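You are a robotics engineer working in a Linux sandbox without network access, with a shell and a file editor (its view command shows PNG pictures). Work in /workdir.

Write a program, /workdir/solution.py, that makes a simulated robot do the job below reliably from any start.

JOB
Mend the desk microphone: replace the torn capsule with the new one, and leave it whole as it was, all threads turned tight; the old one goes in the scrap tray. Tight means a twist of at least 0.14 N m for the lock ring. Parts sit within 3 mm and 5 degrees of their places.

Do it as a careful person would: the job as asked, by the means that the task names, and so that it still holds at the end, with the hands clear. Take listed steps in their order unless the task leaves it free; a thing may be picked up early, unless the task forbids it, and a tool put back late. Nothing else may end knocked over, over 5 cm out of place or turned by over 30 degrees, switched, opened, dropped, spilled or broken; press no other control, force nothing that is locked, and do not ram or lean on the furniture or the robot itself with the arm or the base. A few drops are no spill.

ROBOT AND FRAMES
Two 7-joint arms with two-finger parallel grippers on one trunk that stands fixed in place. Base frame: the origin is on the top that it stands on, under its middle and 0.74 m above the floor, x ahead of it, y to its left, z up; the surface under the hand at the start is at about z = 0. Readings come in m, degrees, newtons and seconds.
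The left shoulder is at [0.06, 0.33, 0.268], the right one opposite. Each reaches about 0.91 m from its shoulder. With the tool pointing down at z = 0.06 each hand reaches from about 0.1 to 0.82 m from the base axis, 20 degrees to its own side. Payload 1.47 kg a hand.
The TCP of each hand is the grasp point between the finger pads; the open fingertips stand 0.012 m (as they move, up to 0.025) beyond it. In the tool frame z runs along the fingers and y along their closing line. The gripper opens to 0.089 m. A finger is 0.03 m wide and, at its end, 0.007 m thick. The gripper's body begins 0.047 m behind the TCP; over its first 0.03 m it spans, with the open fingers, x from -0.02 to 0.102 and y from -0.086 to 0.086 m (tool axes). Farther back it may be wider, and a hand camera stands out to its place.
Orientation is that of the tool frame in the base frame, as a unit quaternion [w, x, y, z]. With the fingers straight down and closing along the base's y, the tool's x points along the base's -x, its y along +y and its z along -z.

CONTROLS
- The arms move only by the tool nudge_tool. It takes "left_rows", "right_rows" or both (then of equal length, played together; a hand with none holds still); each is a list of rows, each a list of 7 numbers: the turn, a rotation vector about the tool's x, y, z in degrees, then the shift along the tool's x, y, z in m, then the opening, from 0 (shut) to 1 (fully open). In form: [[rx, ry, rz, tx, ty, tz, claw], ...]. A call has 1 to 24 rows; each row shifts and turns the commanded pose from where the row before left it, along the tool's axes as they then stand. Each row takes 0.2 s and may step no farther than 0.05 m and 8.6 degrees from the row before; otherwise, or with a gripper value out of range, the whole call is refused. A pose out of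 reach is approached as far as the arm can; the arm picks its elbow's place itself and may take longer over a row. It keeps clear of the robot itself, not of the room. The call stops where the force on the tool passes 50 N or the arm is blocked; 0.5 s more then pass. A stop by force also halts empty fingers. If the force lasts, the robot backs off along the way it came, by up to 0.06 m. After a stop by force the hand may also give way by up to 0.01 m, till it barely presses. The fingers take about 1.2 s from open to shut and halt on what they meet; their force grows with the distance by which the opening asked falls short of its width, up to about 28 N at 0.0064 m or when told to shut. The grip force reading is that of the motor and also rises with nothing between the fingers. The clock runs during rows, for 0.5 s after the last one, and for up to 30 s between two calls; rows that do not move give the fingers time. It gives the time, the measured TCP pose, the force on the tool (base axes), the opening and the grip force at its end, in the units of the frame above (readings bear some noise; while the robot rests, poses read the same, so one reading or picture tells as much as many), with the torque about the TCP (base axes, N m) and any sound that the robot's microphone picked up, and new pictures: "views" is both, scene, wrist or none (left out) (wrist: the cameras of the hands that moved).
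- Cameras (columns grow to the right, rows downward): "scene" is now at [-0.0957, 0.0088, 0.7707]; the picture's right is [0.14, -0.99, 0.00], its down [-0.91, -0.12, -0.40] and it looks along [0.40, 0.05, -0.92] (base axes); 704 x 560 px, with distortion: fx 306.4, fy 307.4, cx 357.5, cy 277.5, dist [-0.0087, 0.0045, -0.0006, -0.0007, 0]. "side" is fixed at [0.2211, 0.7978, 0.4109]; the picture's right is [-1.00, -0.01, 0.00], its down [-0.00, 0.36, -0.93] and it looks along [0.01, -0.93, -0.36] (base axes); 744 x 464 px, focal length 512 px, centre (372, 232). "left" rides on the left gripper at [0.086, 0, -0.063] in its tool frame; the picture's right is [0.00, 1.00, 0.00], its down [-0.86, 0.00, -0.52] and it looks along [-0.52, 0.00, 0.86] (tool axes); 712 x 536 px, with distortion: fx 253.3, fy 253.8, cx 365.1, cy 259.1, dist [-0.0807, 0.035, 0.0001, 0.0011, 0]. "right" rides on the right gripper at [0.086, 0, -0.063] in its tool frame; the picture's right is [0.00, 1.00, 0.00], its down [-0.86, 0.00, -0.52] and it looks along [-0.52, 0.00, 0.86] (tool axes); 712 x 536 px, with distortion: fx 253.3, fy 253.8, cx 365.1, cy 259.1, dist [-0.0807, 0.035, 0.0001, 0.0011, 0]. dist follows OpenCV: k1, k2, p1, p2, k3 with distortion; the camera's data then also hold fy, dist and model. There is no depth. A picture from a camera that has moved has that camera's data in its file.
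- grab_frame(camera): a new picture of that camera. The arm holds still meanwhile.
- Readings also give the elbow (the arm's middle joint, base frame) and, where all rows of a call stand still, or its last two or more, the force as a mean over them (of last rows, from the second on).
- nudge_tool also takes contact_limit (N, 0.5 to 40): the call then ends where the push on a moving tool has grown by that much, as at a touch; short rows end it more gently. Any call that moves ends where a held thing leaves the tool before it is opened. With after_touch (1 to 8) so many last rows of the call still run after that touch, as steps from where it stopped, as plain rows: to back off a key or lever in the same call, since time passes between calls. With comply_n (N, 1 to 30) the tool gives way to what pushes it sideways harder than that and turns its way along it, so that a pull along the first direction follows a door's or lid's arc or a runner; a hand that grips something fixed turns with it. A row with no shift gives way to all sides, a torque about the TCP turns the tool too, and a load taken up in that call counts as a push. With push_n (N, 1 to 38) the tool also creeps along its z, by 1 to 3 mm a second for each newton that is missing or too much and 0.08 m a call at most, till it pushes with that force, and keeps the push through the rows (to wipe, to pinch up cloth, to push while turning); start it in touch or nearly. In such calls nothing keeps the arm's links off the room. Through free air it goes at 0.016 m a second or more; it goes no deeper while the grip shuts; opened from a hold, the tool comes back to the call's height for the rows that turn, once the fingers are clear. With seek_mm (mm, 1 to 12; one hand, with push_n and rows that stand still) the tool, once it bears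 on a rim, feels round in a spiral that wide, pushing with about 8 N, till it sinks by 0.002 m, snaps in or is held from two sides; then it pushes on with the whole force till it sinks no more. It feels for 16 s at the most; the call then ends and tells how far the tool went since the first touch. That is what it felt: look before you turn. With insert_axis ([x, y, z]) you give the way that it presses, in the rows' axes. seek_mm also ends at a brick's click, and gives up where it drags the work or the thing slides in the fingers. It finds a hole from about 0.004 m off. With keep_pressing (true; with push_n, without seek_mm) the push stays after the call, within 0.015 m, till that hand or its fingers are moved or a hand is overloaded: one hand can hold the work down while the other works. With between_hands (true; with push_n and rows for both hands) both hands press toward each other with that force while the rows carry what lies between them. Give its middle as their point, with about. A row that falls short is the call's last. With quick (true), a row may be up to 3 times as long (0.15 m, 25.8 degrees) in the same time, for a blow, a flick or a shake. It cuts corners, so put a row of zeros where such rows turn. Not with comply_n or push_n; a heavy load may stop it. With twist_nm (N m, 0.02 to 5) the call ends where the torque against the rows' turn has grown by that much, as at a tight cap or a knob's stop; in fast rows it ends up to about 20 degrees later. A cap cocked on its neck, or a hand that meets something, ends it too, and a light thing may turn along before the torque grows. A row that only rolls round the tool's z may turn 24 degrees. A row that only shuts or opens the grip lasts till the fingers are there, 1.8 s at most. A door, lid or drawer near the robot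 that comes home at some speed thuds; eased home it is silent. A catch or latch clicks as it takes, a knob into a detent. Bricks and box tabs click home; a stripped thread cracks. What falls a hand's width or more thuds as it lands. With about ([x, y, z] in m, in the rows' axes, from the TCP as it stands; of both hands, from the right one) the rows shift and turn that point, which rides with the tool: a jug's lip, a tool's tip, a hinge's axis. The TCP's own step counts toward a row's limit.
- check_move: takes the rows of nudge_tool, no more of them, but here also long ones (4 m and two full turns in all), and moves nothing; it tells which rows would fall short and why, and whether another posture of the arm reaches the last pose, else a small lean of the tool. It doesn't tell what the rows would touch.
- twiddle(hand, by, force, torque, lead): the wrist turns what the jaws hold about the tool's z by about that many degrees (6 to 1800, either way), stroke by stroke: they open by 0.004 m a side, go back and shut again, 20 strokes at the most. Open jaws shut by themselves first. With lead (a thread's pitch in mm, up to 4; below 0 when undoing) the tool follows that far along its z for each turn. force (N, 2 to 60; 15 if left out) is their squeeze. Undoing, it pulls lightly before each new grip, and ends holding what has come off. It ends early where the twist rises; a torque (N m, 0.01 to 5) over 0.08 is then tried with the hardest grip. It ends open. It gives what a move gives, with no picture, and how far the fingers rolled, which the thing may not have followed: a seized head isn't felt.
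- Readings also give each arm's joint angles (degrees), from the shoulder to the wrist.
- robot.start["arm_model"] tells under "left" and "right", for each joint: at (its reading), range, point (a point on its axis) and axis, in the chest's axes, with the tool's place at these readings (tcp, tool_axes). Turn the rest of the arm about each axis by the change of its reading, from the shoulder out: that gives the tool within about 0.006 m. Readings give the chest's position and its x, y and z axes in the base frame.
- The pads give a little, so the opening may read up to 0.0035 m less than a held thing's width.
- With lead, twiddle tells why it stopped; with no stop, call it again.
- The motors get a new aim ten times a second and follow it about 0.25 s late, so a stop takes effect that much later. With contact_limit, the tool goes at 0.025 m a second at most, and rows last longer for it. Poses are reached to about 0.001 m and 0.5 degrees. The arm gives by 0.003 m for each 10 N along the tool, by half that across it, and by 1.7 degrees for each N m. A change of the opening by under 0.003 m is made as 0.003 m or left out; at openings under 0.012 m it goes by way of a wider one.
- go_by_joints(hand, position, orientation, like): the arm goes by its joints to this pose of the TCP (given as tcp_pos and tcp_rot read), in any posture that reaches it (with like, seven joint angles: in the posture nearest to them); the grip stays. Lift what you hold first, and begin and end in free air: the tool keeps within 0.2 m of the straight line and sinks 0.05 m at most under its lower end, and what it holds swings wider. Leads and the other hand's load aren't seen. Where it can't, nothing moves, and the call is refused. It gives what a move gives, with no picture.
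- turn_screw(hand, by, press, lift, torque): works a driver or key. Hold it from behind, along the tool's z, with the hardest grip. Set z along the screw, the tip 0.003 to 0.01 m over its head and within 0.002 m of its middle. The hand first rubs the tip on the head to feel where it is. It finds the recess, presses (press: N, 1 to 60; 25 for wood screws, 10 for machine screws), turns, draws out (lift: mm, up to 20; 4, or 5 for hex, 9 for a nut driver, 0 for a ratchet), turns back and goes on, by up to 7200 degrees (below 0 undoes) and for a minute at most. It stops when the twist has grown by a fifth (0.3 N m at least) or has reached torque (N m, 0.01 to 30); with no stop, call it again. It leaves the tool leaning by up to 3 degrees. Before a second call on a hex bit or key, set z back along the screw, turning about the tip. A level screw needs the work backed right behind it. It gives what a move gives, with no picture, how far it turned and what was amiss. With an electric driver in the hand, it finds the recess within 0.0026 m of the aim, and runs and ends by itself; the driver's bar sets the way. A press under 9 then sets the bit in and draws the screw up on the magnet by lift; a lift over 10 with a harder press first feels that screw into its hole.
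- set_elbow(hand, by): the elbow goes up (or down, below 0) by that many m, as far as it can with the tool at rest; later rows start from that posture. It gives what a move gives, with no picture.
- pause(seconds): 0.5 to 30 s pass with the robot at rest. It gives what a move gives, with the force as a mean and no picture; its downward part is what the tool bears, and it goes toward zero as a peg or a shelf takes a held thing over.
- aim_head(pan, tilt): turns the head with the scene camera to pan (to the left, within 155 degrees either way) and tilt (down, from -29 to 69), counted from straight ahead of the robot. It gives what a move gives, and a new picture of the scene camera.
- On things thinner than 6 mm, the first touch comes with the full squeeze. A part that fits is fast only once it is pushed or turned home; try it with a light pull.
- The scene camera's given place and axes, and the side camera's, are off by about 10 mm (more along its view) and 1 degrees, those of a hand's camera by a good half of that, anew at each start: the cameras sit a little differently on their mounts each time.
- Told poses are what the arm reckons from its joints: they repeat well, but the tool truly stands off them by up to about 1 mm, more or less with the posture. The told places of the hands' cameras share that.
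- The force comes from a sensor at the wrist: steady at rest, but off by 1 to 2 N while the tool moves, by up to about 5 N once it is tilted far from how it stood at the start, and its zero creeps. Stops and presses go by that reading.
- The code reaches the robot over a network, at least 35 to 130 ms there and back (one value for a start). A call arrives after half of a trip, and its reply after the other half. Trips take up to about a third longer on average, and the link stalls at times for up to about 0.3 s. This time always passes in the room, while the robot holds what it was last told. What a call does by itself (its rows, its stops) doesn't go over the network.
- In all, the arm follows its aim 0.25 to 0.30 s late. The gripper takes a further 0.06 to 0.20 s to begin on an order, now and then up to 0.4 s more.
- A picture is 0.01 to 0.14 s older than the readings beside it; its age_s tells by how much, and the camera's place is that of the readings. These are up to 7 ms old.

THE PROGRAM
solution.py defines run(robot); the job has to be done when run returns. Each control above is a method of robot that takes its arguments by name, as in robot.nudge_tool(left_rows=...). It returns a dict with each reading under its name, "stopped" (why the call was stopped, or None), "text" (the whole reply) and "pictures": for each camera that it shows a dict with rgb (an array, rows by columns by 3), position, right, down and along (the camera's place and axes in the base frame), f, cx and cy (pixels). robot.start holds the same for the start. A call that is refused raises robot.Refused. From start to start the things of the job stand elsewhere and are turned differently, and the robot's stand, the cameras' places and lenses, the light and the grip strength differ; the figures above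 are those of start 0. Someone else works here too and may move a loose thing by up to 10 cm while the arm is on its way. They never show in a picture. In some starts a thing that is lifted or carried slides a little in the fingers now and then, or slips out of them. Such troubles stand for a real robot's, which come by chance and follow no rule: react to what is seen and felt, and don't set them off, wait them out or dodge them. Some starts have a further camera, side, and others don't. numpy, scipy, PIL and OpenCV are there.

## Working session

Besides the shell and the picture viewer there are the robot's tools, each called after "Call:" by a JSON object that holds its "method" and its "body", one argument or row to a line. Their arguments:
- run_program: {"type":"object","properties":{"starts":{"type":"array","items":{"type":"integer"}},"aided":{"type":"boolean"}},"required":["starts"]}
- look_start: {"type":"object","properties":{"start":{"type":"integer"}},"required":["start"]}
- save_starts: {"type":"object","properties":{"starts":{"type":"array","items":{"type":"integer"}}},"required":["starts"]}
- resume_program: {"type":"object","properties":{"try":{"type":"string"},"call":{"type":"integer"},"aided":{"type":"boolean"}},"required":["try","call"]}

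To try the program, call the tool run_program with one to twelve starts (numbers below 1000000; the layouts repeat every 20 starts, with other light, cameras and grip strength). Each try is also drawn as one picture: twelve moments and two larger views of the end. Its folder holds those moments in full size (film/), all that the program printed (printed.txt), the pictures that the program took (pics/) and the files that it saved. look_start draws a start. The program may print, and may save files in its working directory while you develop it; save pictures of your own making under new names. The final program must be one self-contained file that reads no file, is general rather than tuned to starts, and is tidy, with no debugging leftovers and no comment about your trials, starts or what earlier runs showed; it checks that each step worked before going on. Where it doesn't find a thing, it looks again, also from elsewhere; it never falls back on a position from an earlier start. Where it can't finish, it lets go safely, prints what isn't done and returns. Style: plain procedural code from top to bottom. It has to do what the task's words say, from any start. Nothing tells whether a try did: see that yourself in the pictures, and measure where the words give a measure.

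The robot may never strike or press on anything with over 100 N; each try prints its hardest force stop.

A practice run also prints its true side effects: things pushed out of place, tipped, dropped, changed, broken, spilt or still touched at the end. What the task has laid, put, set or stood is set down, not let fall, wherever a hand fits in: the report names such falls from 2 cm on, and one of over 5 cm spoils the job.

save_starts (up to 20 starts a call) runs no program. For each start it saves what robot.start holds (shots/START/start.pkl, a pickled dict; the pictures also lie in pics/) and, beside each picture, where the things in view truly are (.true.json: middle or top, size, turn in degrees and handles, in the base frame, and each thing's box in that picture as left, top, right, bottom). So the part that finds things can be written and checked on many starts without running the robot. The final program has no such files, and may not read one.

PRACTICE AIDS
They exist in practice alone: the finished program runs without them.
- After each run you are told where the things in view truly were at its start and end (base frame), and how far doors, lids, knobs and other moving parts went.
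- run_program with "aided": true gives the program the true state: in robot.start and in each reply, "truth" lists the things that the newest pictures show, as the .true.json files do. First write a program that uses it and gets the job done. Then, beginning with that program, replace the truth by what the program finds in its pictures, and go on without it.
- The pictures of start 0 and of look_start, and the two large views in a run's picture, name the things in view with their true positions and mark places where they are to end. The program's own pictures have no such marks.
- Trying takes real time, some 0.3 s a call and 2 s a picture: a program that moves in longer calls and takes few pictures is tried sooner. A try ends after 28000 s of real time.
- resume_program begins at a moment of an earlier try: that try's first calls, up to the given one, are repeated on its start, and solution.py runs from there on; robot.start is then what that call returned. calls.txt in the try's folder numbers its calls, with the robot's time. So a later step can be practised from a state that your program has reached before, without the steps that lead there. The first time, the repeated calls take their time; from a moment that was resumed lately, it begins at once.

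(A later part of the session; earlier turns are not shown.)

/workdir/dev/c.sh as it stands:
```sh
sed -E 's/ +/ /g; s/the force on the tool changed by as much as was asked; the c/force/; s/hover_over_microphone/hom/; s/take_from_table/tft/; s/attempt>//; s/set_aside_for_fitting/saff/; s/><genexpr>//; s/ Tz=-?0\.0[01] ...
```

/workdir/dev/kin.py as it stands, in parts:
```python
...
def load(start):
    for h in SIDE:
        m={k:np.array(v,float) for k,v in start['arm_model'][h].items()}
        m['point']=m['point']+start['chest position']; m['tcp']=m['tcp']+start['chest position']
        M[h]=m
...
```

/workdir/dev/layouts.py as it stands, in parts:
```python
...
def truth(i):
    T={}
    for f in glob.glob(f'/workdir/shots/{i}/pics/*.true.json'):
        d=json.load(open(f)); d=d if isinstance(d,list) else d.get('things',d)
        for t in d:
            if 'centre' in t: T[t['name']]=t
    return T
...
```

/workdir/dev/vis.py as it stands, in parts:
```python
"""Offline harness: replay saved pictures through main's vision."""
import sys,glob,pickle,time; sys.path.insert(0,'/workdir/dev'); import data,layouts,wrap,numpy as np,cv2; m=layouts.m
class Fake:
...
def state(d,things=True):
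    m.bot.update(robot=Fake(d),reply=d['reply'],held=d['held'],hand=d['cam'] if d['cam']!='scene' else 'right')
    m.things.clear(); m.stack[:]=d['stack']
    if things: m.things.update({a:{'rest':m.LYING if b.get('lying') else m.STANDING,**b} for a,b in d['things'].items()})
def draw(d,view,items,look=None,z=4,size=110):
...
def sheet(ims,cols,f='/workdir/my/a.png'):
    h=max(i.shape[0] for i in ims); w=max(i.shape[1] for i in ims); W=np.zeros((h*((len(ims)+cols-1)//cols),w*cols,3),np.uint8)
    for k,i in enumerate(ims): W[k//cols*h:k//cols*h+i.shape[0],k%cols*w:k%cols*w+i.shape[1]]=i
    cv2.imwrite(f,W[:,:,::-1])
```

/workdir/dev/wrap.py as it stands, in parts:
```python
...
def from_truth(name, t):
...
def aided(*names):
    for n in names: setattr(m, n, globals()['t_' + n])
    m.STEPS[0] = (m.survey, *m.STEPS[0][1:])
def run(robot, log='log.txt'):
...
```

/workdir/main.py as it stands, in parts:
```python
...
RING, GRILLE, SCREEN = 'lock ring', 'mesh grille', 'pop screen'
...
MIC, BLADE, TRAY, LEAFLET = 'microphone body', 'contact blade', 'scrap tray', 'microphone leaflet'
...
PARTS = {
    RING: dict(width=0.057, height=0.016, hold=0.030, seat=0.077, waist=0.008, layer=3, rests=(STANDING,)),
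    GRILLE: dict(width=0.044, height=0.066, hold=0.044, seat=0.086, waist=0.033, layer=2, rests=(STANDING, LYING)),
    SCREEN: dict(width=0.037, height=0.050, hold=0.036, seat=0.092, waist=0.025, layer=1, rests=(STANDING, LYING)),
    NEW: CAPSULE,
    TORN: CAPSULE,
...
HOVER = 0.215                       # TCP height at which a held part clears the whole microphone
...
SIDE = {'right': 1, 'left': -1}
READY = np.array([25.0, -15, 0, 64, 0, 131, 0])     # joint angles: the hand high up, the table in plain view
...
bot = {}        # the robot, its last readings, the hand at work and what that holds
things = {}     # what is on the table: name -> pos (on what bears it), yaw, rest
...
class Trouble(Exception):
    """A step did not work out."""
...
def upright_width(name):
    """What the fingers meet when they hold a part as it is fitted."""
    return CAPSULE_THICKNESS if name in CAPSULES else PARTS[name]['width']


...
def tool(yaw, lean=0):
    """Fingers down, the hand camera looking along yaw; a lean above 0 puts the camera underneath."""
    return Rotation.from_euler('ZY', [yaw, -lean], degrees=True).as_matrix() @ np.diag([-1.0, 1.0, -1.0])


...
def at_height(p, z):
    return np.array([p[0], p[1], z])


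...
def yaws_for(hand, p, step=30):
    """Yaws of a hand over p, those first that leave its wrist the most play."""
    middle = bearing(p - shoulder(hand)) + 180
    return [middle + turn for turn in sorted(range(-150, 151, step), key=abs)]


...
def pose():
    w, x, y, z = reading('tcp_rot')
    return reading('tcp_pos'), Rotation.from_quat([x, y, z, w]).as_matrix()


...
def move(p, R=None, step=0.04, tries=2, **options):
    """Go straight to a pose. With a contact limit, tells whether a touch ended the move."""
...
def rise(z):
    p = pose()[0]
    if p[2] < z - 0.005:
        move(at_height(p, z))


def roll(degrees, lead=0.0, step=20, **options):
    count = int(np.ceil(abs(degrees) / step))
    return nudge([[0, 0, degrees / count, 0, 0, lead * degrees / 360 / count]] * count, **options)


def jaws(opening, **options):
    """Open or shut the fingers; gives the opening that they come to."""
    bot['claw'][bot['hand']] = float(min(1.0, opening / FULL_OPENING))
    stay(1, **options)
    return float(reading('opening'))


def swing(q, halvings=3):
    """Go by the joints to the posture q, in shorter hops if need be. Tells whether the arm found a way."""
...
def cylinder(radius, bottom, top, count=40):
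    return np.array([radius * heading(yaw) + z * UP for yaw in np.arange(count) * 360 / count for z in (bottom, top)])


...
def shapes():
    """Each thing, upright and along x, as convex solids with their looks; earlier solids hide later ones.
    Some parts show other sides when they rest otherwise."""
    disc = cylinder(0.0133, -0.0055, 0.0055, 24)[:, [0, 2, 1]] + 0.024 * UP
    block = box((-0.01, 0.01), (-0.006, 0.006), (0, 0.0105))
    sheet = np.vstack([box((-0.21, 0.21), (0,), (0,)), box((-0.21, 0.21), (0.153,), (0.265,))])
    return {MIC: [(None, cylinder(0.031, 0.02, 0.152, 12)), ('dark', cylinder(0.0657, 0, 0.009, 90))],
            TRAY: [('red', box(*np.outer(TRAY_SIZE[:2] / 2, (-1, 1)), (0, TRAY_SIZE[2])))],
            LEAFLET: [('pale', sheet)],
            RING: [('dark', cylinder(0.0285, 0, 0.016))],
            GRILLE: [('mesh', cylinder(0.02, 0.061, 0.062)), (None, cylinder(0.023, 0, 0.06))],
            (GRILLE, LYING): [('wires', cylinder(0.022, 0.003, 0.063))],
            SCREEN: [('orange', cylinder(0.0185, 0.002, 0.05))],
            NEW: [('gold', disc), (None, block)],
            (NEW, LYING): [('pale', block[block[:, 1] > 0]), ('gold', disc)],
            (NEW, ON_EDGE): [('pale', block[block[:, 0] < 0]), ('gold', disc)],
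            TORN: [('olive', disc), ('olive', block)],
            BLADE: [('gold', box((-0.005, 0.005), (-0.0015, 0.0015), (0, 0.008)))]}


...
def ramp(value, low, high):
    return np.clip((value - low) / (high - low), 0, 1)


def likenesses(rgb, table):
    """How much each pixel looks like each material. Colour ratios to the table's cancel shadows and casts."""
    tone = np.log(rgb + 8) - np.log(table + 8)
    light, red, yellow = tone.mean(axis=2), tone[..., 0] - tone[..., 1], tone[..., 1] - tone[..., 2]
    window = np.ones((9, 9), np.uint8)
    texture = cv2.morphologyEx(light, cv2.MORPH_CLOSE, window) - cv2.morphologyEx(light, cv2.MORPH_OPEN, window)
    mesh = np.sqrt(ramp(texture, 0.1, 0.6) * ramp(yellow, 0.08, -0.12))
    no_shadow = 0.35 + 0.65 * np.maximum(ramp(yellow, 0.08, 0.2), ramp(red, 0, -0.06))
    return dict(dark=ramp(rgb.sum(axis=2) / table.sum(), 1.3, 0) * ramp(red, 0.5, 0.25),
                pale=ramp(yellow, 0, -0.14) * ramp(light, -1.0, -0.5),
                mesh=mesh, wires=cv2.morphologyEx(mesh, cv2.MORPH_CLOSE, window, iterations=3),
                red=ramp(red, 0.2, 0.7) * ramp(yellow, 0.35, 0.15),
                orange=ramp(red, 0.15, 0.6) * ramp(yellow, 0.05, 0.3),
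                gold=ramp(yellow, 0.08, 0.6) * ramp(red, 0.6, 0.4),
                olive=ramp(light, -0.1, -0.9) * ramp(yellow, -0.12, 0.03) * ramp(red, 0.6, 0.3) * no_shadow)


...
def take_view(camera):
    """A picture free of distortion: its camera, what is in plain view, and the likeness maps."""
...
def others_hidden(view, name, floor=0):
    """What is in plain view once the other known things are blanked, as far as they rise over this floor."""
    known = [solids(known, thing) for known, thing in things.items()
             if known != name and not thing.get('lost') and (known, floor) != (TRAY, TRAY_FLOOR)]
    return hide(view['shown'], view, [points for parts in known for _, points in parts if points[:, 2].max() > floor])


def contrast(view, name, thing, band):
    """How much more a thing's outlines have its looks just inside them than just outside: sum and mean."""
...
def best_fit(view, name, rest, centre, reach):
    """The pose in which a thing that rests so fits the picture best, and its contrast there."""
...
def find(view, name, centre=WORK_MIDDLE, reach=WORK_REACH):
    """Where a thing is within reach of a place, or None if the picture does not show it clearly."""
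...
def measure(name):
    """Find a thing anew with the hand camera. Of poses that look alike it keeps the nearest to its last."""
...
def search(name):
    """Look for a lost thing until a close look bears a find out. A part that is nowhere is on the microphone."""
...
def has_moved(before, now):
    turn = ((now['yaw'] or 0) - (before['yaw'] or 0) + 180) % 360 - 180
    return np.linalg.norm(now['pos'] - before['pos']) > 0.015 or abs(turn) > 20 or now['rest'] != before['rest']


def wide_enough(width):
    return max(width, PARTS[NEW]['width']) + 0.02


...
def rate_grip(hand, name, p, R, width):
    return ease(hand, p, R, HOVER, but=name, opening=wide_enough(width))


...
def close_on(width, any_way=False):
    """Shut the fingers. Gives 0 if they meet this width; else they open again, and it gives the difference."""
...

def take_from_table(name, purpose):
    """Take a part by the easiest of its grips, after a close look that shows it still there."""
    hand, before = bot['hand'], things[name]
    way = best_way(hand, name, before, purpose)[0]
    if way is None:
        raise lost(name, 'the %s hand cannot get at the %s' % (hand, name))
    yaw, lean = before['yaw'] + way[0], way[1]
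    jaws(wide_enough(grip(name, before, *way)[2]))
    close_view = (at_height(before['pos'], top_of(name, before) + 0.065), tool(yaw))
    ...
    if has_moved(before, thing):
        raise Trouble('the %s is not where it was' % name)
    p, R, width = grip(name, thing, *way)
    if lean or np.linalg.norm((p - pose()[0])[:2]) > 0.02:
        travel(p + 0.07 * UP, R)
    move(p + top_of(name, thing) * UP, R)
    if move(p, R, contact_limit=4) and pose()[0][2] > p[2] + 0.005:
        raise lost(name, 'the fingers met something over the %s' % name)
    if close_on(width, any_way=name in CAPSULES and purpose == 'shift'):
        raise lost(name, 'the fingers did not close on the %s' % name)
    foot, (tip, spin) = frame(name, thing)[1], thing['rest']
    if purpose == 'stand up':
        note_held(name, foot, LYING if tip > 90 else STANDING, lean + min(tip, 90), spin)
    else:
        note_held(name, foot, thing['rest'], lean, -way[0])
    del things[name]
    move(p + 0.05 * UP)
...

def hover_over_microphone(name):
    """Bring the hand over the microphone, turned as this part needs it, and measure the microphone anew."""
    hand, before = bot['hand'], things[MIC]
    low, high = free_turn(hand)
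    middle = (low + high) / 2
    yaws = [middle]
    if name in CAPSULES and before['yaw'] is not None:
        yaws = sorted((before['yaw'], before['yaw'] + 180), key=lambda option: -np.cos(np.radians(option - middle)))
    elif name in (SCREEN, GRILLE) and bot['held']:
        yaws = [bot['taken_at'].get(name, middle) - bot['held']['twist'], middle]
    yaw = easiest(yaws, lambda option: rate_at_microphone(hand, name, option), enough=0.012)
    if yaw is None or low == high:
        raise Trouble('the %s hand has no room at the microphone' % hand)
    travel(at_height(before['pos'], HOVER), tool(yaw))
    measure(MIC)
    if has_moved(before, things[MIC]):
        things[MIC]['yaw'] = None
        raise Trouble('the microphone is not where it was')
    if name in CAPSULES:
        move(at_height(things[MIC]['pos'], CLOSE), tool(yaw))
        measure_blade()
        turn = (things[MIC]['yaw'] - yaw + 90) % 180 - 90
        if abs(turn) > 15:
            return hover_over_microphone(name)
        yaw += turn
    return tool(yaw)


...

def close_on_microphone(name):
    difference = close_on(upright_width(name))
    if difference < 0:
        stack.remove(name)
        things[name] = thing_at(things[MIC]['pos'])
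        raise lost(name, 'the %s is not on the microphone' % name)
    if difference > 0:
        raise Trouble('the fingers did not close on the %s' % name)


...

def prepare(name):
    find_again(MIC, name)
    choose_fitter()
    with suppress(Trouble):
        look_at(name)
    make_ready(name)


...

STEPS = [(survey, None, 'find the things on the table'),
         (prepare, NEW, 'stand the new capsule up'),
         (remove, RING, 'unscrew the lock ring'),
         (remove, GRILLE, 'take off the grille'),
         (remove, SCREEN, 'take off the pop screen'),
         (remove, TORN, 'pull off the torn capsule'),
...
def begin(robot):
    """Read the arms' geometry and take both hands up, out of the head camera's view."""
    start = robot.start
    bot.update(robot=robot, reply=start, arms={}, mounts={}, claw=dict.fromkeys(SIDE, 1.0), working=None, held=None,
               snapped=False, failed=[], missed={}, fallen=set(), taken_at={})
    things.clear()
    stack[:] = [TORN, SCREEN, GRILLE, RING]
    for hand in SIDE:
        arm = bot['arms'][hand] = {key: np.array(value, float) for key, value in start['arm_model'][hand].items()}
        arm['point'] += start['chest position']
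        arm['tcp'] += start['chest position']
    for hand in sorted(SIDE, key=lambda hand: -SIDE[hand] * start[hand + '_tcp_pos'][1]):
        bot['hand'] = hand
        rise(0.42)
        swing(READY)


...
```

```bash
cd /workdir; for n in 168 176; do echo == $n; grep -B9 -A3 "does not go onto" runs/042_start$n/log.txt | bash dev/c.sh 150; done; echo; grep -B3 -A3 "held up" runs/042_start168/log.txt | bash dev/c.sh 250;  echo; grep -B3 -A14 "MISSEEN lock" runs/042_start176/log.txt | bash dev/c.sh 150
```

```text
== 168
313 [476] r put_on>hom>travel>swing p=[0.1241 0.0551 0.2254] y=-144 op=0.0568 
314 [477] r put_on>hom>travel>swing p=[0.0735 0.1649 0.2148] y=178 op=0.0568 
 SEEN microphone body err -1.1 1.1 yaw 0.0 score 0.31 truth [0.074, 0.164, 0.053] tilt 0
 HELD lock ring centre in tool [-2.6 0. 21.8] tilt 0 yaw-hand -311
316 [478] r fit>put_on>move p=[0.0728 0.1651 0.21 ] y=179 op=0.0568 
317 [481] r fit>put_on>move contact_limit=2 p=[0.0727 0.1649 0.1665] y=179 op=0.0568 STOP force 
318 [499] r fit>put_on>feel_way_in push_n=7 seek_mm=4 p=[0.0719 0.1639 0.1579] y=177 F=[1.8, 1.8, 7.2] Tz=0.03 op=0.0563 
319 [516] r fit>put_on>feel_way_in push_n=7 seek_mm=4 p=[0.0719 0.1645 0.1565] y=177 F=[0.9, -2.1, 7.0] Tz=0.04 op=0.056 
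320 [517] r fit>put_on>feel_way_in push_n=1 comply_n=1 p=[0.0719 0.1629 0.1568] y=177 F=[-0.1, 0.8, 1.1] Tz=0.02 op=0.056 
Could not screw the lock ring tight yet: the lock ring does not go onto its seat.
321 [518] r draw_back>rise>move p=[0.0719 0.163 0.2145] y=177 Tz=0.02 op=0.056 
322 [520] r set_aside>put_down>travel>swing p=[0.1225 0.0523 0.2301] y=-145 F=[-1.0, 0.1, 0.0] Tz=0.02 op=0.056 
323 [521] r set_aside>put_down>travel>swing p=[0.2 0.1198 0.0893] y=-107 Tz=0.02 op=0.056 
== 176
219 [348] r put_on>hom>travel>swing p=[ 0.2559 -0.0575 0.2217] y=-125 Tz=-0.02 op=0.0441 
220 [350] r put_on>hom>travel>swing p=[ 0.2105 -0.1225 0.2148] y=-125 op=0.0441 
 SEEN microphone body err 0.0 -0.3 yaw 0.0 score 0.32 truth [0.211, -0.121, 0.053] tilt 0
 HELD mesh grille centre in tool [ 1.6 -0.5 26.8] tilt 1 yaw-hand 112
222 [350] r fit>put_on>move p=[ 0.2116 -0.1211 0.2104] y=-125 op=0.0441 
223 [352] r fit>put_on>move contact_limit=2 p=[ 0.2114 -0.1211 0.1938] y=-125 op=0.0441 STOP force 
224 [373] r fit>put_on>feel_way_in push_n=7 seek_mm=4 p=[ 0.2103 -0.1219 0.146 ] y=-126 F=[-2.4, 1.2, 7.9] Tz=0.03 op=0.0441 
225 [378] r fit>put_on>feel_way_in push_n=7 seek_mm=4 p=[ 0.2087 -0.122 0.1464] y=-126 op=0.0441 STOP it sank and bears again, or is held from two sid
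226 [379] r fit>put_on>feel_way_in push_n=1 comply_n=1 p=[ 0.2088 -0.1217 0.1464] y=-126 F=[0.4, -0.4, 2.1] op=0.0441 
Could not put the grille back yet: the mesh grille does not go onto its seat.
227 [380] r draw_back>rise>move p=[ 0.2088 -0.122 0.2138] y=-126 F=[0.1, 0.4, -1.0] op=0.0441 
228 [382] r set_aside>put_down>travel>swing p=[ 0.2907 -0.0001 0.2151] y=-125 op=0.0441 
229 [383] r set_aside>put_down>travel>move p=[ 0.2888 -0.0009 0.1035] y=-125 op=0.0441 

192 REFUSED go_by_joints scrap>look_at>fly_over>travel>swing>swing>swing it found no way there; nothing moved from [76.1 37.2 0.3 51.1 -0.6 92. 52.7] to [77.6 46. 0. 38. 0. 96. 60. ]
193 [288] r swing>swing>swing>swing p=[0.207 0.2989 0.3058] y=-159 op=0.012 
194 REFUSED go_by_joints scrap>look_at>fly_over>travel>swing>swing>swing>swing it found no way there; nothing moved from [77. 41.7 0. 44.4 -0.4 94.1 56.3] to [77.6 46. 0. 38. 0. 96. 60. ]
Could not put the torn capsule in the scrap tray yet: the right arm was held up on its way.
195 [292] r set_aside>put_down>travel>swing p=[0.3198 0.1194 0.0967] y=-20 op=0.012 
196 [292] r draw_back>set_aside>put_down>move p=[0.3204 0.1206 0.0579] y=-20 F=[-1.0, -0.3, 0.6] op=0.012 
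197 [294] r draw_back>set_aside>put_down>move contact_limit=2 p=[0.3195 0.1208 0.0371] y=-20 op=0.012 STOP force 
--
212 REFUSED go_by_joints scrap>look_at>fly_over>travel>swing>swing>swing it found no way there; nothing moved from [71.9 36.7 1.6 51.9 -0.3 91.4 65.3] to [ 77.6 46.1 0. 37.9 0. 96. 120. ]
213 [314] r swing>swing>swing>swing p=[0.2238 0.2948 0.3061] y=163 op=0.012 
214 REFUSED go_by_joints scrap>look_at>fly_over>travel>swing>swing>swing>swing it found no way there; nothing moved from [76. 41.3 -1.8 45.1 1.6 93.6 92.1] to [ 77.6 46.1 0. 37.9 0. 96. 120. ]
Could not put the torn capsule in the scrap tray yet: the right arm was held up on its way.
215 [319] r set_aside>put_down>travel>swing p=[0.3195 0.1206 0.0971] y=-20 op=0.012 
216 [320] r draw_back>set_aside>put_down>move p=[0.3207 0.1207 0.0575] y=-20 op=0.012 
217 [321] r draw_back>set_aside>put_down>move contact_limit=2 p=[0.3203 0.1209 0.037 ] y=-20 F=[-0.6, -0.2, 1.3] op=0.012 STOP force 

253 [422] r fit>tft>jaws p=[ 0.2106 -0.1216 0.2151] y=-126 op=0.0771 
254 [423] r fit>tft>travel>swing p=[ 0.278 -0.1506 0.1979] y=-165 op=0.0771 
255 [425] r fit>tft>travel>swing p=[ 0.3207 -0.2101 0.081 ] y=155 op=0.0771 
MISSEEN lock ring err 7.6 -2.8 yaw 0.0 score 0.28 truth [0.319, -0.209, 0.008] tilt 0
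257 [426] r fit>tft>move p=[ 0.3261 -0.2118 0.0461] y=155 op=0.0771 
258 [427] r fit>tft>move contact_limit=4 p=[ 0.3266 -0.2117 0.0301] y=154 op=0.0771 
259 [429] r fit>tft>close_on>jaws p=[ 0.3265 -0.2117 0.0302] y=154 op=0.056 
260 [430] r fit>tft>move p=[ 0.3266 -0.212 0.0797] y=154 op=0.056 
261 [432] r put_on>hom>travel>swing p=[ 0.204 -0.2138 0.2272] y=-166 op=0.056 
262 [433] r put_on>hom>travel>swing p=[ 0.211 -0.122 0.215] y=-126 op=0.056 
 SEEN microphone body err -0.1 -0.7 yaw 0.0 score 0.32 truth [0.211, -0.121, 0.053] tilt 0
 HELD lock ring centre in tool [-7.1 0.2 22. ] tilt 0 yaw-hand 146
264 [434] r fit>put_on>move p=[ 0.2112 -0.1221 0.2099] y=-126 op=0.056 
265 [436] r fit>put_on>move contact_limit=2 p=[ 0.2112 -0.1212 0.1785] y=-126 op=0.056 STOP force 
266 [440] r fit>put_on>feel_way_in push_n=7 seek_mm=4 p=[ 0.2129 -0.1182 0.1626] y=-126 F=[0.3, 0.7, 1.2] op=0.056 STOP it sank and bears again, or is
267 [454] r fit>put_on>feel_way_in push_n=7 seek_mm=4 p=[ 0.2136 -0.1148 0.1139] y=-126 op=0.056 STOP it sank and bears again, or is held from two sid
268 [456] r fit>put_on>feel_way_in push_n=7 seek_mm=4 p=[ 0.2151 -0.1146 0.1087] y=-126 op=0.056 STOP it sank and bears again, or is held from two sid
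269 [458] r fit>put_on>jaws p=[ 0.2151 -0.1146 0.1087] y=-126 op=0.0771 
```

```bash
cd /workdir; python3 - <<'E'
import glob,re,collections,numpy as np
H=collections.defaultdict(list); S=collections.defaultdict(list); K=collections.defaultdict(list)
for f in sorted(glob.glob('runs/03[89]_*/log.txt')+glob.glob('runs/04[0-2]_*/log.txt')):
    L=open(f).read().split('\n')
    for i,l in enumerate(L):
        g=re.match(r'\s+HELD (.*) centre in tool \[(.*)\]',l)
        if g and 'microphone body' in L[i-1] and 'put_on' in L[i-2]:
            v=[float(x) for x in g[2].split()]; e=[float(x) for x in re.search(r'err (\S+) (\S+)',L[i-1]).groups()]
            n=0; j=i+1
            while j<len(L) and 'jaws' not in L[j] and 'Could not' not in L[j]: n+='seek_mm' in L[j]; j+=1
            H[g[1]].append((*v,np.hypot(*e),n,'Could not' in L[j]))
for k,v in H.items():
    v=np.array(v); print(k,len(v),'x mean %.1f sd %.1f'%(v[:,0].mean(),v[:,0].std()),'|x| pct',np.percentile(abs(v[:,0]),[50,75,90,100]).round(1),'mic err',np.percentile(v[:,3],[50,90,100]).round(1),'seeks',np.bincount(v[:,4].astype(int)),'fails',v[v[:,5]>0][:,:4].round(1).tolist())
E
cat > /tmp/a.py <<'E'
import sys; sys.path.insert(0,'/workdir/dev')
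from vis import *
ims=[]
for run,call in (('042_start176',256),('042_start168',307)):
  D=data.load('runs/'+run)
  d=[d for d in D if 'take_from_table' in d['where'] and m.RING in d['things'] and m.GRILLE in d['stack']][0]
  state(d); m.bot['mounts']=d['mounts']; v=m.take_view(d['cam']); v['shown']=m.others_hidden(v,m.RING)
  t=wrap.from_truth(m.RING,d['T'][m.RING]); f=m.find(v,m.RING,t['pos'],.12); print(d['call'],t, m.contrast(v,m.RING,t,2), f)
  ims+=[draw(d,v,[(m.RING,f)],z=3,size=160),draw(d,v,[(m.RING,f)],look='dark',z=3,size=160)]
sheet(ims,4)
E
python3 /tmp/a.py
```

```text
new capsule 53 x mean -0.6 sd 1.2 |x| pct [1.1 1.7 2.2 3.3] mic err [1.5 2.  2.6] seeks [ 8 43  2] fails [[1.4, 0.1, 21.6, 1.8]]
pop screen 54 x mean -0.1 sd 1.4 |x| pct [1.  1.7 2.3 3.8] mic err [1.2 2.2 2.5] seeks [16 38] fails [[-0.0, 0.1, 10.9, 1.0], [0.6, 0.3, 12.1, 1.1]]
mesh grille 53 x mean -0.3 sd 1.7 |x| pct [1.2 1.9 2.9 5. ] mic err [1.4 2.1 2.6] seeks [16 32  5] fails [[-2.0, 0.4, 42.3, 1.5], [1.6, -0.5, 26.8, 0.3]]
lock ring 54 x mean -1.6 sd 1.3 |x| pct [1.6 2.  3.2 7.1] mic err [1.4 2.1 2.6] seeks [ 6 40  1  5  2] fails [[-2.2, -0.1, 22.7, 0.7], [-2.6, 0.0, 21.8, 1.6]]
256 {'pos': array([ 0.319, -0.209,  0.   ]), 'yaw': -60.0, 'rest': (0, 0)} (np.float64(14.891766643296478), np.float64(0.05313859402510401)) {'pos': array([ 0.3267, -0.2118,  0.    ]), 'yaw': np.float64(0.0), 'rest': (0, 0), 'score': np.float64(0.27551908804754194)}
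308 {'pos': array([0.2 , 0.12, 0.  ]), 'yaw': -59.0, 'rest': (0, 0)} (np.float64(17.846997069517897), np.float64(0.05709471187931229)) {'pos': array([0.1996, 0.1234, 0.    ]), 'yaw': np.float64(0.0), 'rest': (0, 0), 'score': np.float64(0.29500549166313034)}
```

View /workdir/my/a.png

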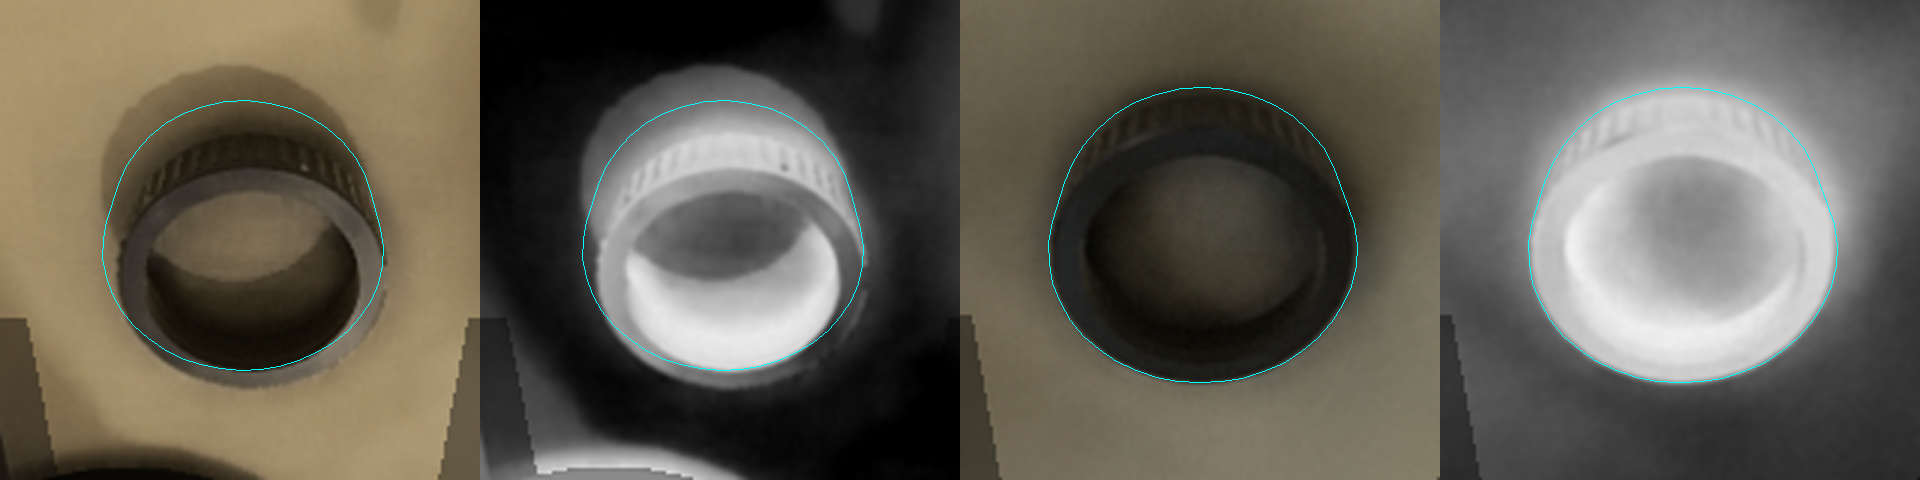

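```bash
cd /workdir; cat > dev/ringtest.py <<'E'
import sys,glob,pickle,os; sys.path.insert(0,'/workdir/dev')
from vis import *
if not os.path.exists('/tmp/rings.pkl'):
    R=[]
    for run in sorted(glob.glob('runs/03[6-9]_*')+glob.glob('runs/04[0-2]_*')):
        try: D=data.load(run)
        except Exception as e: continue
        for d in D:
            t=d['T'].get(m.RING)
            if t and d['cam']!='scene' and m.RING in d['things'] and 'measure' in d['where'] and t['centre'][2]<.009 and t['tilt']<3 and np.linalg.norm((d['reply'][d['cam']+'_tcp_pos']-np.array(t['centre']))[:2])<.03: d['run']=run; R.append(d)
    pickle.dump(R,open('/tmp/rings.pkl','wb'))
R=pickle.load(open('/tmp/rings.pkl','rb')); print(len(R))
lk=m.likenesses; ramp=m.ramp
def new(rgb,table):
    o=lk(rgb,table); tone=np.log(rgb+8)-np.log(table+8); light,red,yellow=tone.mean(axis=2),tone[...,0]-tone[...,1],tone[...,1]-tone[...,2]
    o['a']=o['dark']
    o['b']=np.maximum(o['dark'],0.8*ramp(yellow+red,-.05,-.3))
    o['c']=o['dark']*(0.4+0.6*ramp(yellow+red,0,-.25))
    o['d']=0.5*o['dark']+0.5*ramp(yellow+red,0,-.3)
    o['e']=ramp(yellow+red,0,-.35)
    return o
m.likenesses=new
E={k:[] for k in 'abcde'}
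for d in R:
    state(d); m.bot['mounts']=d['mounts']; v=m.take_view(d['cam']); v['shown']=m.others_hidden(v,m.RING); t=np.array(d['T'][m.RING]['centre']); Rt=m.pose()[1]
    for k in E:
        f,(tot,cl)=m.best_fit(dict(v,dark=v[k]),m.RING,m.STANDING,m.at_height(t,0),.12); e=Rt.T@m.at_height(f['pos']-t,0)*1000; E[k].append((*e[:2],cl))
for k,e in E.items():
    e=np.array(e); n=np.hypot(e[:,0],e[:,1]); print(k,'median',np.median(e[:,:2],0).round(1),'err pct',np.percentile(n,[50,75,90,97,100]).round(1),'clear',np.percentile(e[:,2],[0,5,50]).round(2))
E
python3 dev/ringtest.py
```

```text
93
a median [1.3 0.3] err pct [1.8 2.6 3.4 4.1 8.2] clear [0.2  0.22 0.3 ]
b median [1.3 0.4] err pct [1.9 2.6 3.4 3.9 5.3] clear [0.2  0.22 0.3 ]
c median [3.  0.2] err pct [3.6 4.2 4.9 5.4 6.6] clear [0.12 0.15 0.23]
d median [2.9 0.3] err pct [3.4 3.9 4.7 5.2 6.9] clear [0.13 0.17 0.22]
e median [-4.9 -0.7] err pct [ 15.3  63.  149.3 196.8 202.2] clear [0.01 0.02 0.12]
```

```bash
cd /workdir; python3 - <<'E'
s=open('main.py').read()
def rep(a,b,n=1):
    global s
    assert s.count(a)==n,(a,s.count(a))
    s=s.replace(a,b)
rep("RING: [('dark', cylinder(0.0285, 0, 0.016))],","RING: [('steel', cylinder(0.0285, 0, 0.016))],")
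rep('''    return dict(dark=ramp(rgb.sum(axis=2) / table.sum(), 1.3, 0) * ramp(red, 0.5, 0.25),
''','''    dark = ramp(rgb.sum(axis=2) / table.sum(), 1.3, 0) * ramp(red, 0.5, 0.25)
    return dict(dark=dark, steel=np.maximum(dark, 0.8 * ramp(yellow + red, -0.05, -0.3)),
''')
rep('''def take_from_table(name, purpose):''','''def centre_ring(p, yaw):
    """Flat fingers centre the ring only along their closing line, so they first nip it across that line."""
    hand, width = bot['hand'], PARTS[RING]['width']
    turn = 90 if np.sin(np.radians(yaws_for(hand, p)[0] - yaw)) > 0 else -90
    if min(rate_grip(hand, RING, p, tool(yaw + share * turn), width) for share in (0.5, 1)) > 0.004:
        roll(-turn)
        jaws(0)
        jaws(wide_enough(width))
        move(p, tool(yaw))


def take_from_table(name, purpose):''')
rep('''    if close_on(width, any_way''','''    if (name, purpose) == (RING, 'fit'):
        centre_ring(p, yaw)
    if close_on(width, any_way''')
open('main.py','w').write(s)
E
for i in 0 8 12 15; do echo $i; done | xargs -P 2 -n 1 python3 dev/mock.py 2>&1 | paste - - | sort -n; cat dev/reg2.py | head -30; python3 dev/reg2.py runs/039_* runs/041_* 2>&1 | grep -i "ring\|total\|^[0-9]" | head -20
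```

```text
0 The microphone is mended.	END calls 269 clock 392 cpu 7
8 The microphone is mended.	END calls 348 clock 478 cpu 10
12 The microphone is mended.	END calls 421 clock 548 cpu 8
15 The microphone is mended.	END calls 273 clock 401 cpu 7
"""Offline regression of the whole find() on saved hand pictures: prints only the misses. usage: reg2.py RUN..."""
import sys,glob; sys.path.insert(0,'/workdir/dev'); import reg; from reg import *
def one(a):
    run=a[0]; L=[]
    for name in m.PARTS:
        for d in cases(run,name,1):
            view=setup(d,name); T=d['T'][name]; t=m.find(view,name,m.things[name]['pos'],.12); z=d['reply'][d['cam']+'_tcp_pos'][2]
            head='%s %s %-11s z%.2f t%3.0f c%.3f'%(run[5:8]+'_'+run.split('start')[1],d['file'].split('/')[-1][:3],name,z,T['tilt'],T['centre'][2])
            if t is None: L.append((1,head+' unseen')); continue
            e,dy,same=wrap.error(name,t,T); e=np.linalg.norm(e)
            L.append((not same or e>6 or abs(dy)>13,head+' %s z%.3f e%.0f y%.0f s%.2f'%(wrap.WORD[t['rest']],t['pos'][2],e,dy,t['score'])))
    return L
reg.one=one
R=collect(None,1,sys.argv[1:]); print('\n'.join(l for b,l in R if b)); print(sum(b for b,_ in R),'of',len(R))
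0 of 0
```

```bash
cd /workdir; grep -n "def collect" -A6 dev/reg.py; python3 dev/reg2.py 039 041 042 2>&1 | tail -42
```

```text
28:def collect(name,every,runs):
29-    runs=[r for p in runs for r in sorted(glob.glob(f'runs/{p}*'))]
30-    with Pool(2) as P: return [x for L in P.map(one,[(r,name,every) for r in runs],1) for x in L]
31-if __name__=='__main__':
32-    name=getattr(m,sys.argv[1]); R=collect(name,int(sys.argv[2]),sys.argv[3:]); pickle.dump(R,open(f'/tmp/reg_{sys.argv[1]}.pkl','wb'))
33-    for x in R:
34-        print(x['run'][:3]+x['run'][-3:],x['file'].split('/')[-1][:3],'z%.2f'%x['z'],'t%3.0f'%x['T']['tilt'],' | '.join('%5.1f %.2f e%4.1f y%3.0f'%(f[1][0],f[1][1],np.linalg.norm(e[0]),e[1]) for f,e in zip(x['fits'],x['errs'])))
039_133 312 pop screen  z0.11 t180 c0.025  z0.000 e7 y0 s0.59
039_135 413 torn capsule z0.21 t 92 c0.011  z0.003 e5 y49 s0.28
039_135 414 torn capsule z0.21 t 92 c0.011  z0.003 e5 y48 s0.28
039_138 169 torn capsule z0.21 t 80 c0.013  z0.000 e3 y-6 s0.49
039_138 176 torn capsule z0.22 t 80 c0.013  z0.000 e3 y-6 s0.43
039_138 180 torn capsule z0.21 t 80 c0.013  z0.000 e2 y-7 s0.49
039_138 182 torn capsule z0.21 t 80 c0.013  z0.000 e3 y-5 s0.49
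039_138 187 torn capsule z0.21 t 80 c0.013  z0.000 e3 y-7 s0.46
039_138 193 torn capsule z0.22 t 80 c0.013  z0.000 e1 y1 s0.55
039_138 198 torn capsule z0.22 t 80 c0.013  z0.000 e3 y-9 s0.44
039_138 203 torn capsule z0.21 t 80 c0.013  z0.000 e1 y0 s0.59
039_138 208 torn capsule z0.22 t 80 c0.013  z0.000 e3 y-10 s0.42
039_138 213 torn capsule z0.21 t 80 c0.013  z0.000 e1 y0 s0.55
039_138 217 torn capsule z0.22 t 80 c0.013  z0.000 e2 y-12 s0.42
039_138 221 torn capsule z0.22 t 80 c0.013  z0.000 e1 y1 s0.62
039_140 214 torn capsule z0.22 t 80 c0.013  z0.000 e7 y-1 s0.40
039_140 230 torn capsule z0.21 t 80 c0.013  z0.000 e7 y-2 s0.39
039_140 232 torn capsule z0.22 t 80 c0.013  z0.000 e7 y-1 s0.40
039_140 261 torn capsule z0.21 t 80 c0.013  z0.000 e7 y3 s0.45
039_140 263 torn capsule z0.21 t 80 c0.013  z0.000 e8 y2 s0.42
039_140 267 torn capsule z0.21 t 80 c0.013  z0.000 e8 y1 s0.45
039_141 308 mesh grille z0.21 t 92 c0.023 lying z0.000 e9 y23 s0.19
039_141 310 mesh grille z0.21 t 92 c0.023 lying z0.000 e9 y24 s0.13
039_141 314 mesh grille z0.22 t 92 c0.023 lying z0.000 e13 y63 s0.12
039_141 316 mesh grille z0.22 t 92 c0.023 lying z0.000 e5 y23 s0.11
039_141 320 mesh grille z0.11 t 92 c0.023 lying z0.000 e1 y15 s0.20
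042_176 040 new capsule z0.21 t 92 c0.007  z0.000 e5 y89 s0.63
27 of 526
```

```bash
cd /workdir; python3 - <<'E'
s=open('main.py').read()
def rep(a,b,n=1):
    global s
    assert s.count(a)==n,(a,s.count(a))
    s=s.replace(a,b)
rep('''def close_on_microphone(name):
    difference = close_on(upright_width(name))
    if difference < 0:
''','''def close_on_microphone(name):
    """Grip a part on the microphone. If the fingers meet nothing, it or the microphone is elsewhere."""
    difference = close_on(upright_width(name))
    if difference < 0:
        rise(HOVER)
        measure_microphone()
''')
rep('''    measure(MIC)
    if has_moved(before, things[MIC]):
        things[MIC]['yaw'] = None
        raise Trouble('the microphone is not where it was')
''','''    measure_microphone()
''')
rep('''def hover_over_microphone(name):''','''def measure_microphone():
    before = things[MIC]
    measure(MIC)
    if has_moved(before, things[MIC]):
        things[MIC]['yaw'] = None
        raise Trouble('the microphone is not where it was')


def hover_over_microphone(name):''')
rep('''    for hand in sorted(SIDE, key=lambda hand: -SIDE[hand] * start[hand + '_tcp_pos'][1]):
        bot['hand'] = hand
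        rise(0.42)
        swing(READY)
''','')
rep('''    """Read the arms' geometry and take both hands up, out of the head camera's view."""''','''    """Note how things stand at the start, and read the arms' geometry."""''')
rep("working=None, held=None,\n               snapped=False,","hand='right',\n               working=None, held=None, snapped=False,")
rep('''def prepare(name):''','''def lift_hands(_):
    """Take both hands straight up over all that may be on the table, then out of the head camera's view."""
    for hand in sorted(SIDE, key=lambda hand: -SIDE[hand] * bot['reply'][hand + '_tcp_pos'][1]):
        bot['hand'] = hand
        rise(0.42)
        swing(READY)


def prepare(name):''')
rep("STEPS = [(survey, None,","STEPS = [(lift_hands, None, 'lift the hands'),\n         (survey, None,")
open('main.py','w').write(s)
w=open('dev/wrap.py').read()
w=w.replace("m.STEPS[0] = (m.survey, *m.STEPS[0][1:])","m.STEPS[1] = (m.survey, *m.STEPS[1][1:])")
open('dev/wrap.py','w').write(w)
E
cat dev/mock.py dev/layouts.py; python3 - <<'E'
import sys; sys.path.insert(0,'/workdir/dev'); import layouts; m=layouts.m
for i in range(20):
    T=layouts.truth(i); print(i,*['%s %.2f %.2f %4.0f|'%(n[:3],*T[n]['centre'][:2],T[n]['yaw']) for n in (m.MIC,m.NEW,m.TRAY,m.LEAFLET)])
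E
```

```text
"""Kinematic mock of the robot, to test the planning logic offline."""
import sys, pickle, io, contextlib, numpy as np
sys.path.insert(0, '/workdir'); sys.path.insert(0, '/workdir/dev')
import main as m, layouts, wrap
from scipy.spatial.transform import Rotation as Rot
class Mock:
    class Refused(Exception): pass
    def __init__(s, i):
        s.start = pickle.load(open(f'/workdir/shots/{i % 20}/start.pkl', 'rb')); s.T = layouts.truth(i % 20)
        if m.TRAY not in s.T: s.T[m.TRAY] = dict(name=m.TRAY, centre=[.225, .23, .013], yaw=-90, tilt=0, size=[.12, .09, .025], foot_top_z=[0, .025])
        s.q = {h: np.array(s.start[h + '_joint angles']) for h in m.SIDE}; s.op = {h: .089 for h in m.SIDE}
        s.mic = m.at_height(s.T[m.MIC]['centre'], 0); s.clock = 0; s.held = None; s.angle = 1080; s.fast = False; s.tz = 0; s.fz = 0; s.heard = ''
        Z = lambda a: Rot.from_euler('z', a, degrees=True).as_matrix()
        s.obj = {n: [s.mic + [0, 0, m.PARTS[n]['seat']], Z(s.T[m.MIC]['yaw'])] for n in (m.RING, m.GRILLE, m.SCREEN, m.TORN)}
        R = Z(s.T[m.NEW]['yaw']) @ Rot.from_euler('x', 90, degrees=True).as_matrix()
        s.obj[m.NEW] = [np.array(s.T[m.NEW]['centre']) - .019 * R[:, 2], R]
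    def pose(s, h): return m.chain(h, s.q[h])[2:]
    def reply(s, stopped=None, pics=False):
        r = dict(stopped=stopped, text=s.heard, clock=s.clock); s.heard = ''
        for h in m.SIDE:
            p, R = s.pose(h); x, y, z, w = Rot.from_matrix(R).as_quat()
            r.update({h + '_tcp_pos': p, h + '_tcp_rot': [w, x, y, z], h + '_contact_force': [0, 0, s.fz], h + '_wrist_torque': [0, 0, s.tz], h + '_opening': s.op[h], h + '_joint angles': s.q[h]})
        if pics:
            r['pictures'] = {'x': {}}; T = [s.T[n] for n in (m.MIC, m.TRAY, m.LEAFLET)]
            for n, (f, R) in s.obj.items():
                T.append(dict(name=n, centre=f + R[:, 2] * m.PARTS[n]['height'] / 2, yaw=m.bearing(R[:, 0]), tilt=np.degrees(np.arccos(np.clip(R[2, 2], -1, 1))), foot_top_z=[f[2], 0]))
            r['truth'] = T
        return r
    def carry(s, h):
        if s.held:
            n, f, R0 = s.held; p, R = s.pose(h); s.obj[n] = [p + R @ f, R @ R0]
    def go_by_joints(s, hand, position, orientation, like):
        s.clock += 2; s.q[hand] = np.array(like); s.carry(hand); return s.reply()
    def pause(s, seconds): return s.reply()
    def grab_frame(s, camera): return s.reply(pics=True)
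    def aim_head(s, pan, tilt): return s.reply(pics=True)
    def nudge_tool(s, left_rows=None, right_rows=None, contact_limit=None, twist_nm=None, push_n=None, **k):
        h = 'left' if left_rows else 'right'; s.clock += .6
        for row in left_rows or right_rows:
            if np.linalg.norm(row[3:6]) > .05 or np.linalg.norm(row[:3]) > (24 if not any(row[:2]) else 8.6): raise s.Refused('long row')
            s.clock += max(.2, np.linalg.norm(row[3:6]) / .025 if contact_limit else 0)
            p, R = s.pose(h)
            if row[6] == 0 and not s.held and s.op[h] > 0:
                s.clock += 1; s.op[h] = 0
                c = [(np.linalg.norm(f + R0[:, 2] * m.PARTS[n]['height'] / 2 - p - .012 * R[:, 2]), n) for n, (f, R0) in s.obj.items()]
                c = [(-m.PARTS[n]['width'], n) for d, n in c if d < .03]
                if c:
                    n = min(c)[1]; f, R0 = s.obj[n]; s.held = (n, R.T @ (f - p), R.T @ R0)
                    s.op[h] = .012 if n in (m.NEW, m.TORN) and abs(R0[:, 1] @ R[:, 1]) > .7 else m.PARTS[n]['height'] if abs(R0[:, 2] @ R[:, 1]) > .7 else m.PARTS[n]['width']
            elif row[6] > 0:
                s.held = None; s.op[h] = row[6] * .089; s.tz = 0
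            n = s.held and s.held[0]; on = n and np.linalg.norm((s.obj[n][0] - s.mic)[:2]) < .01 and s.obj[n][0][2] < .102
            if on and n == m.NEW and push_n and push_n > 20: s.fast = True; s.heard = 'heard: snap'
            if on and n == m.RING:
                s.angle = max(0, s.angle + row[2]); s.tz = max(0, (s.angle - 1050) * .008)
                if twist_nm and s.tz > twist_nm: s.angle = 1060; return s.reply('twist')
            if on and contact_limit and row[5] < 0 and (n == m.RING and s.angle > 0 or n == m.NEW and s.fast): return s.reply('force')
            if on and n == m.RING and s.angle > 0 and (row[5] < -.0015 or row[5] > .003) and not contact_limit: s.fz = -9 * (row[5] < 0); continue
            p1 = p + R @ row[3:6]; R1 = R @ Rot.from_rotvec(row[:3], degrees=True).as_matrix(); stop = None
            if n and contact_limit and p1[2] < p[2]:
                f, R0 = s.obj[n]; low = f[2] - (m.PARTS[n]['width'] / 2 if n not in (m.NEW, m.TORN) else .006) * (abs(R0[2, 2]) < .5)
                floor = m.PARTS[n]['seat'] + (.003 if n == m.RING else 0) if np.linalg.norm((f - s.mic)[:2]) < .01 else 0
                if low + p1[2] - p[2] < floor: p1[2] = p[2] + floor - low; stop = 'force'
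            if not n and contact_limit and s.op[h] == 0:
                top = max(f[2] + m.PARTS[k]['height'] for k, (f, _) in s.obj.items()) + m.fingertip(0)
                if p1[2] < top: p1[2] = top; stop = 'force'
            q = m.posture(h, p1, R1, s.q[h])
            if q is None: print('MOCK out of reach', p1, s.q[h]); return s.reply('blocked')
            for _ in range(2):
                pts, ax, pn, Rn = m.chain(h, q); e = np.r_[p1 - pn, .2 * Rot.from_matrix(R1 @ Rn.T).as_rotvec()]
                J = np.vstack([np.cross(ax, pn - pts).T, .2 * ax.T]); q = q + np.degrees(J.T @ np.linalg.solve(J @ J.T + 1e-6 * np.eye(6), e))
            s.q[h] = q; s.carry(h)
            if stop: return s.reply(stop)
        return s.reply()
if __name__ == '__main__':
    wrap.SAVE = False; wrap.aided('survey', 'measure', 'search', 'calibrate', 'measure_blade')
    for i in map(int, sys.argv[1:]):
        print(i, end=' '); wrap.run(Mock(i), f'/tmp/mock{i}.txt')
import json,glob,pickle,sys,numpy as np
sys.path.insert(0,'/workdir')
import main as m
def truth(i):
    T={}
    for f in glob.glob(f'/workdir/shots/{i}/pics/*.true.json'):
        d=json.load(open(f)); d=d if isinstance(d,list) else d.get('things',d)
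        for t in d:
            if 'centre' in t: T[t['name']]=t
    return T
def leaflet(t):
    yaw=t['yaw']; n=m.heading(yaw+90)
    return dict(pos=m.at_height(np.array(t['centre'])-n*t['size'][1]/2,0),yaw=yaw)
def setup(i):
    s=pickle.load(open(f'/workdir/shots/{i}/start.pkl','rb')); T=truth(i)
    m.bot.update(arms={},clutter=[],held=None,reply=s)
    for h in m.SIDE:
        a={k:np.array(v,float) for k,v in s['arm_model'][h].items()}
        a['point']+=s['chest position']; a['tcp']+=s['chest position']; m.bot['arms'][h]=a
    m.things.clear()
    P=lambda n: m.at_height(T[n]['centre'],0)
    m.things[m.MIC]=dict(pos=P(m.MIC),yaw=T[m.MIC]['yaw'])
    m.things[m.TRAY]=dict(pos=P(m.TRAY),yaw=T[m.TRAY]['yaw']) if m.TRAY in T else dict(pos=np.array([.225,.23,0]),yaw=-90)
    m.things[m.LEAFLET]=leaflet(T[m.LEAFLET])
    u=T[m.NEW]['yaw']-90
    m.things[m.NEW]=dict(pos=P(m.NEW)+0.005*m.heading(u),yaw=u,lying=True)
    return T
if __name__=='__main__':
    import time
    for i in range(20):
        T=setup(i); t0=time.time()
        out=f'{i:2d} '
        mic=m.things[m.MIC]; new=m.things[m.NEW]
        for h in ('right','left'):
            mid=m.yaws_for(h,mic['pos'])[0]
            e=[m.ease(h,m.at_height(mic['pos'],.107),m.tool(mid+d),m.HOVER,but=m.MIC,opening=.075) for d in range(-165,166,15)]
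            out+=h[0]+':'+''.join('#' if v>.019 else '+' if v>.004 else '.' for v in e)
            f=lambda g: max(m.rate_on_table(h,m.NEW)(x) for x in g)
            tray=max(m.ease(h,m.at_height(m.things[m.TRAY]['pos'],.04),m.tool(y),.12,but=m.TRAY,opening=.03) for y in m.yaws_for(h,m.things[m.TRAY]['pos']))
            bl=max(m.ease(h,m.at_height(mic['pos'],.135),m.tool(mic['yaw']+d),m.HOVER,but=m.MIC,opening=.04) for d in (0,180))
            out+=' bl%4.0f new%4.0f/%4.0f tray%4.0f  '%tuple(max(-9,1000*v) for v in (bl,f(m.grips_from_above(h,m.NEW,new['pos'],new['yaw'],True)),f([m.leaning_grip(m.NEW,new['pos'],new['yaw'])]),tray))
        print(out,'%.1fs'%(time.time()-t0))
0 mic 0.21 0.07  -37| new 0.26 -0.27  -11| scr 0.23 0.28  -90| mic 0.45 0.07  -82|
1 mic 0.24 0.01 -142| new 0.18 -0.16 -166| scr 0.23 0.28  -90| mic 0.45 0.05  -89|
2 mic 0.18 -0.00 -118| new 0.23 -0.30   43| scr 0.28 0.23  -90| mic 0.55 0.06  -93|
3 mic 0.17 -0.06 -146| new 0.20 -0.21  -33| scr 0.23 0.33  -90| mic 0.45 0.04  -89|
4 mic 0.20 -0.14 -103| new 0.19 0.08  -43| scr 0.28 0.18  -90| mic 0.55 -0.13 -107|
5 mic 0.29 0.09 -120| new 0.17 -0.25 -134| scr 0.23 0.33  -90| mic 0.51 0.10  -90|
6 mic 0.16 -0.04  -61| new 0.22 -0.17 -156| scr 0.23 0.18  -90| mic 0.49 -0.17  -73|
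7 mic 0.27 0.10  -75| new 0.13 -0.19 -175| scr 0.28 0.38  -90| mic 0.48 0.14  -90|
8 mic 0.07 0.16 -137| new 0.14 -0.00  -58| scr 0.23 0.43  -90| mic 0.47 0.05  -99|
9 mic 0.21 -0.03 -153| new 0.26 -0.24  148| scr 0.28 0.18  -90| mic 0.55 -0.22  -87|Traceback (most recent call last):
  File "<stdin>", line 3, in <module>
KeyError: 'scrap tray'
```

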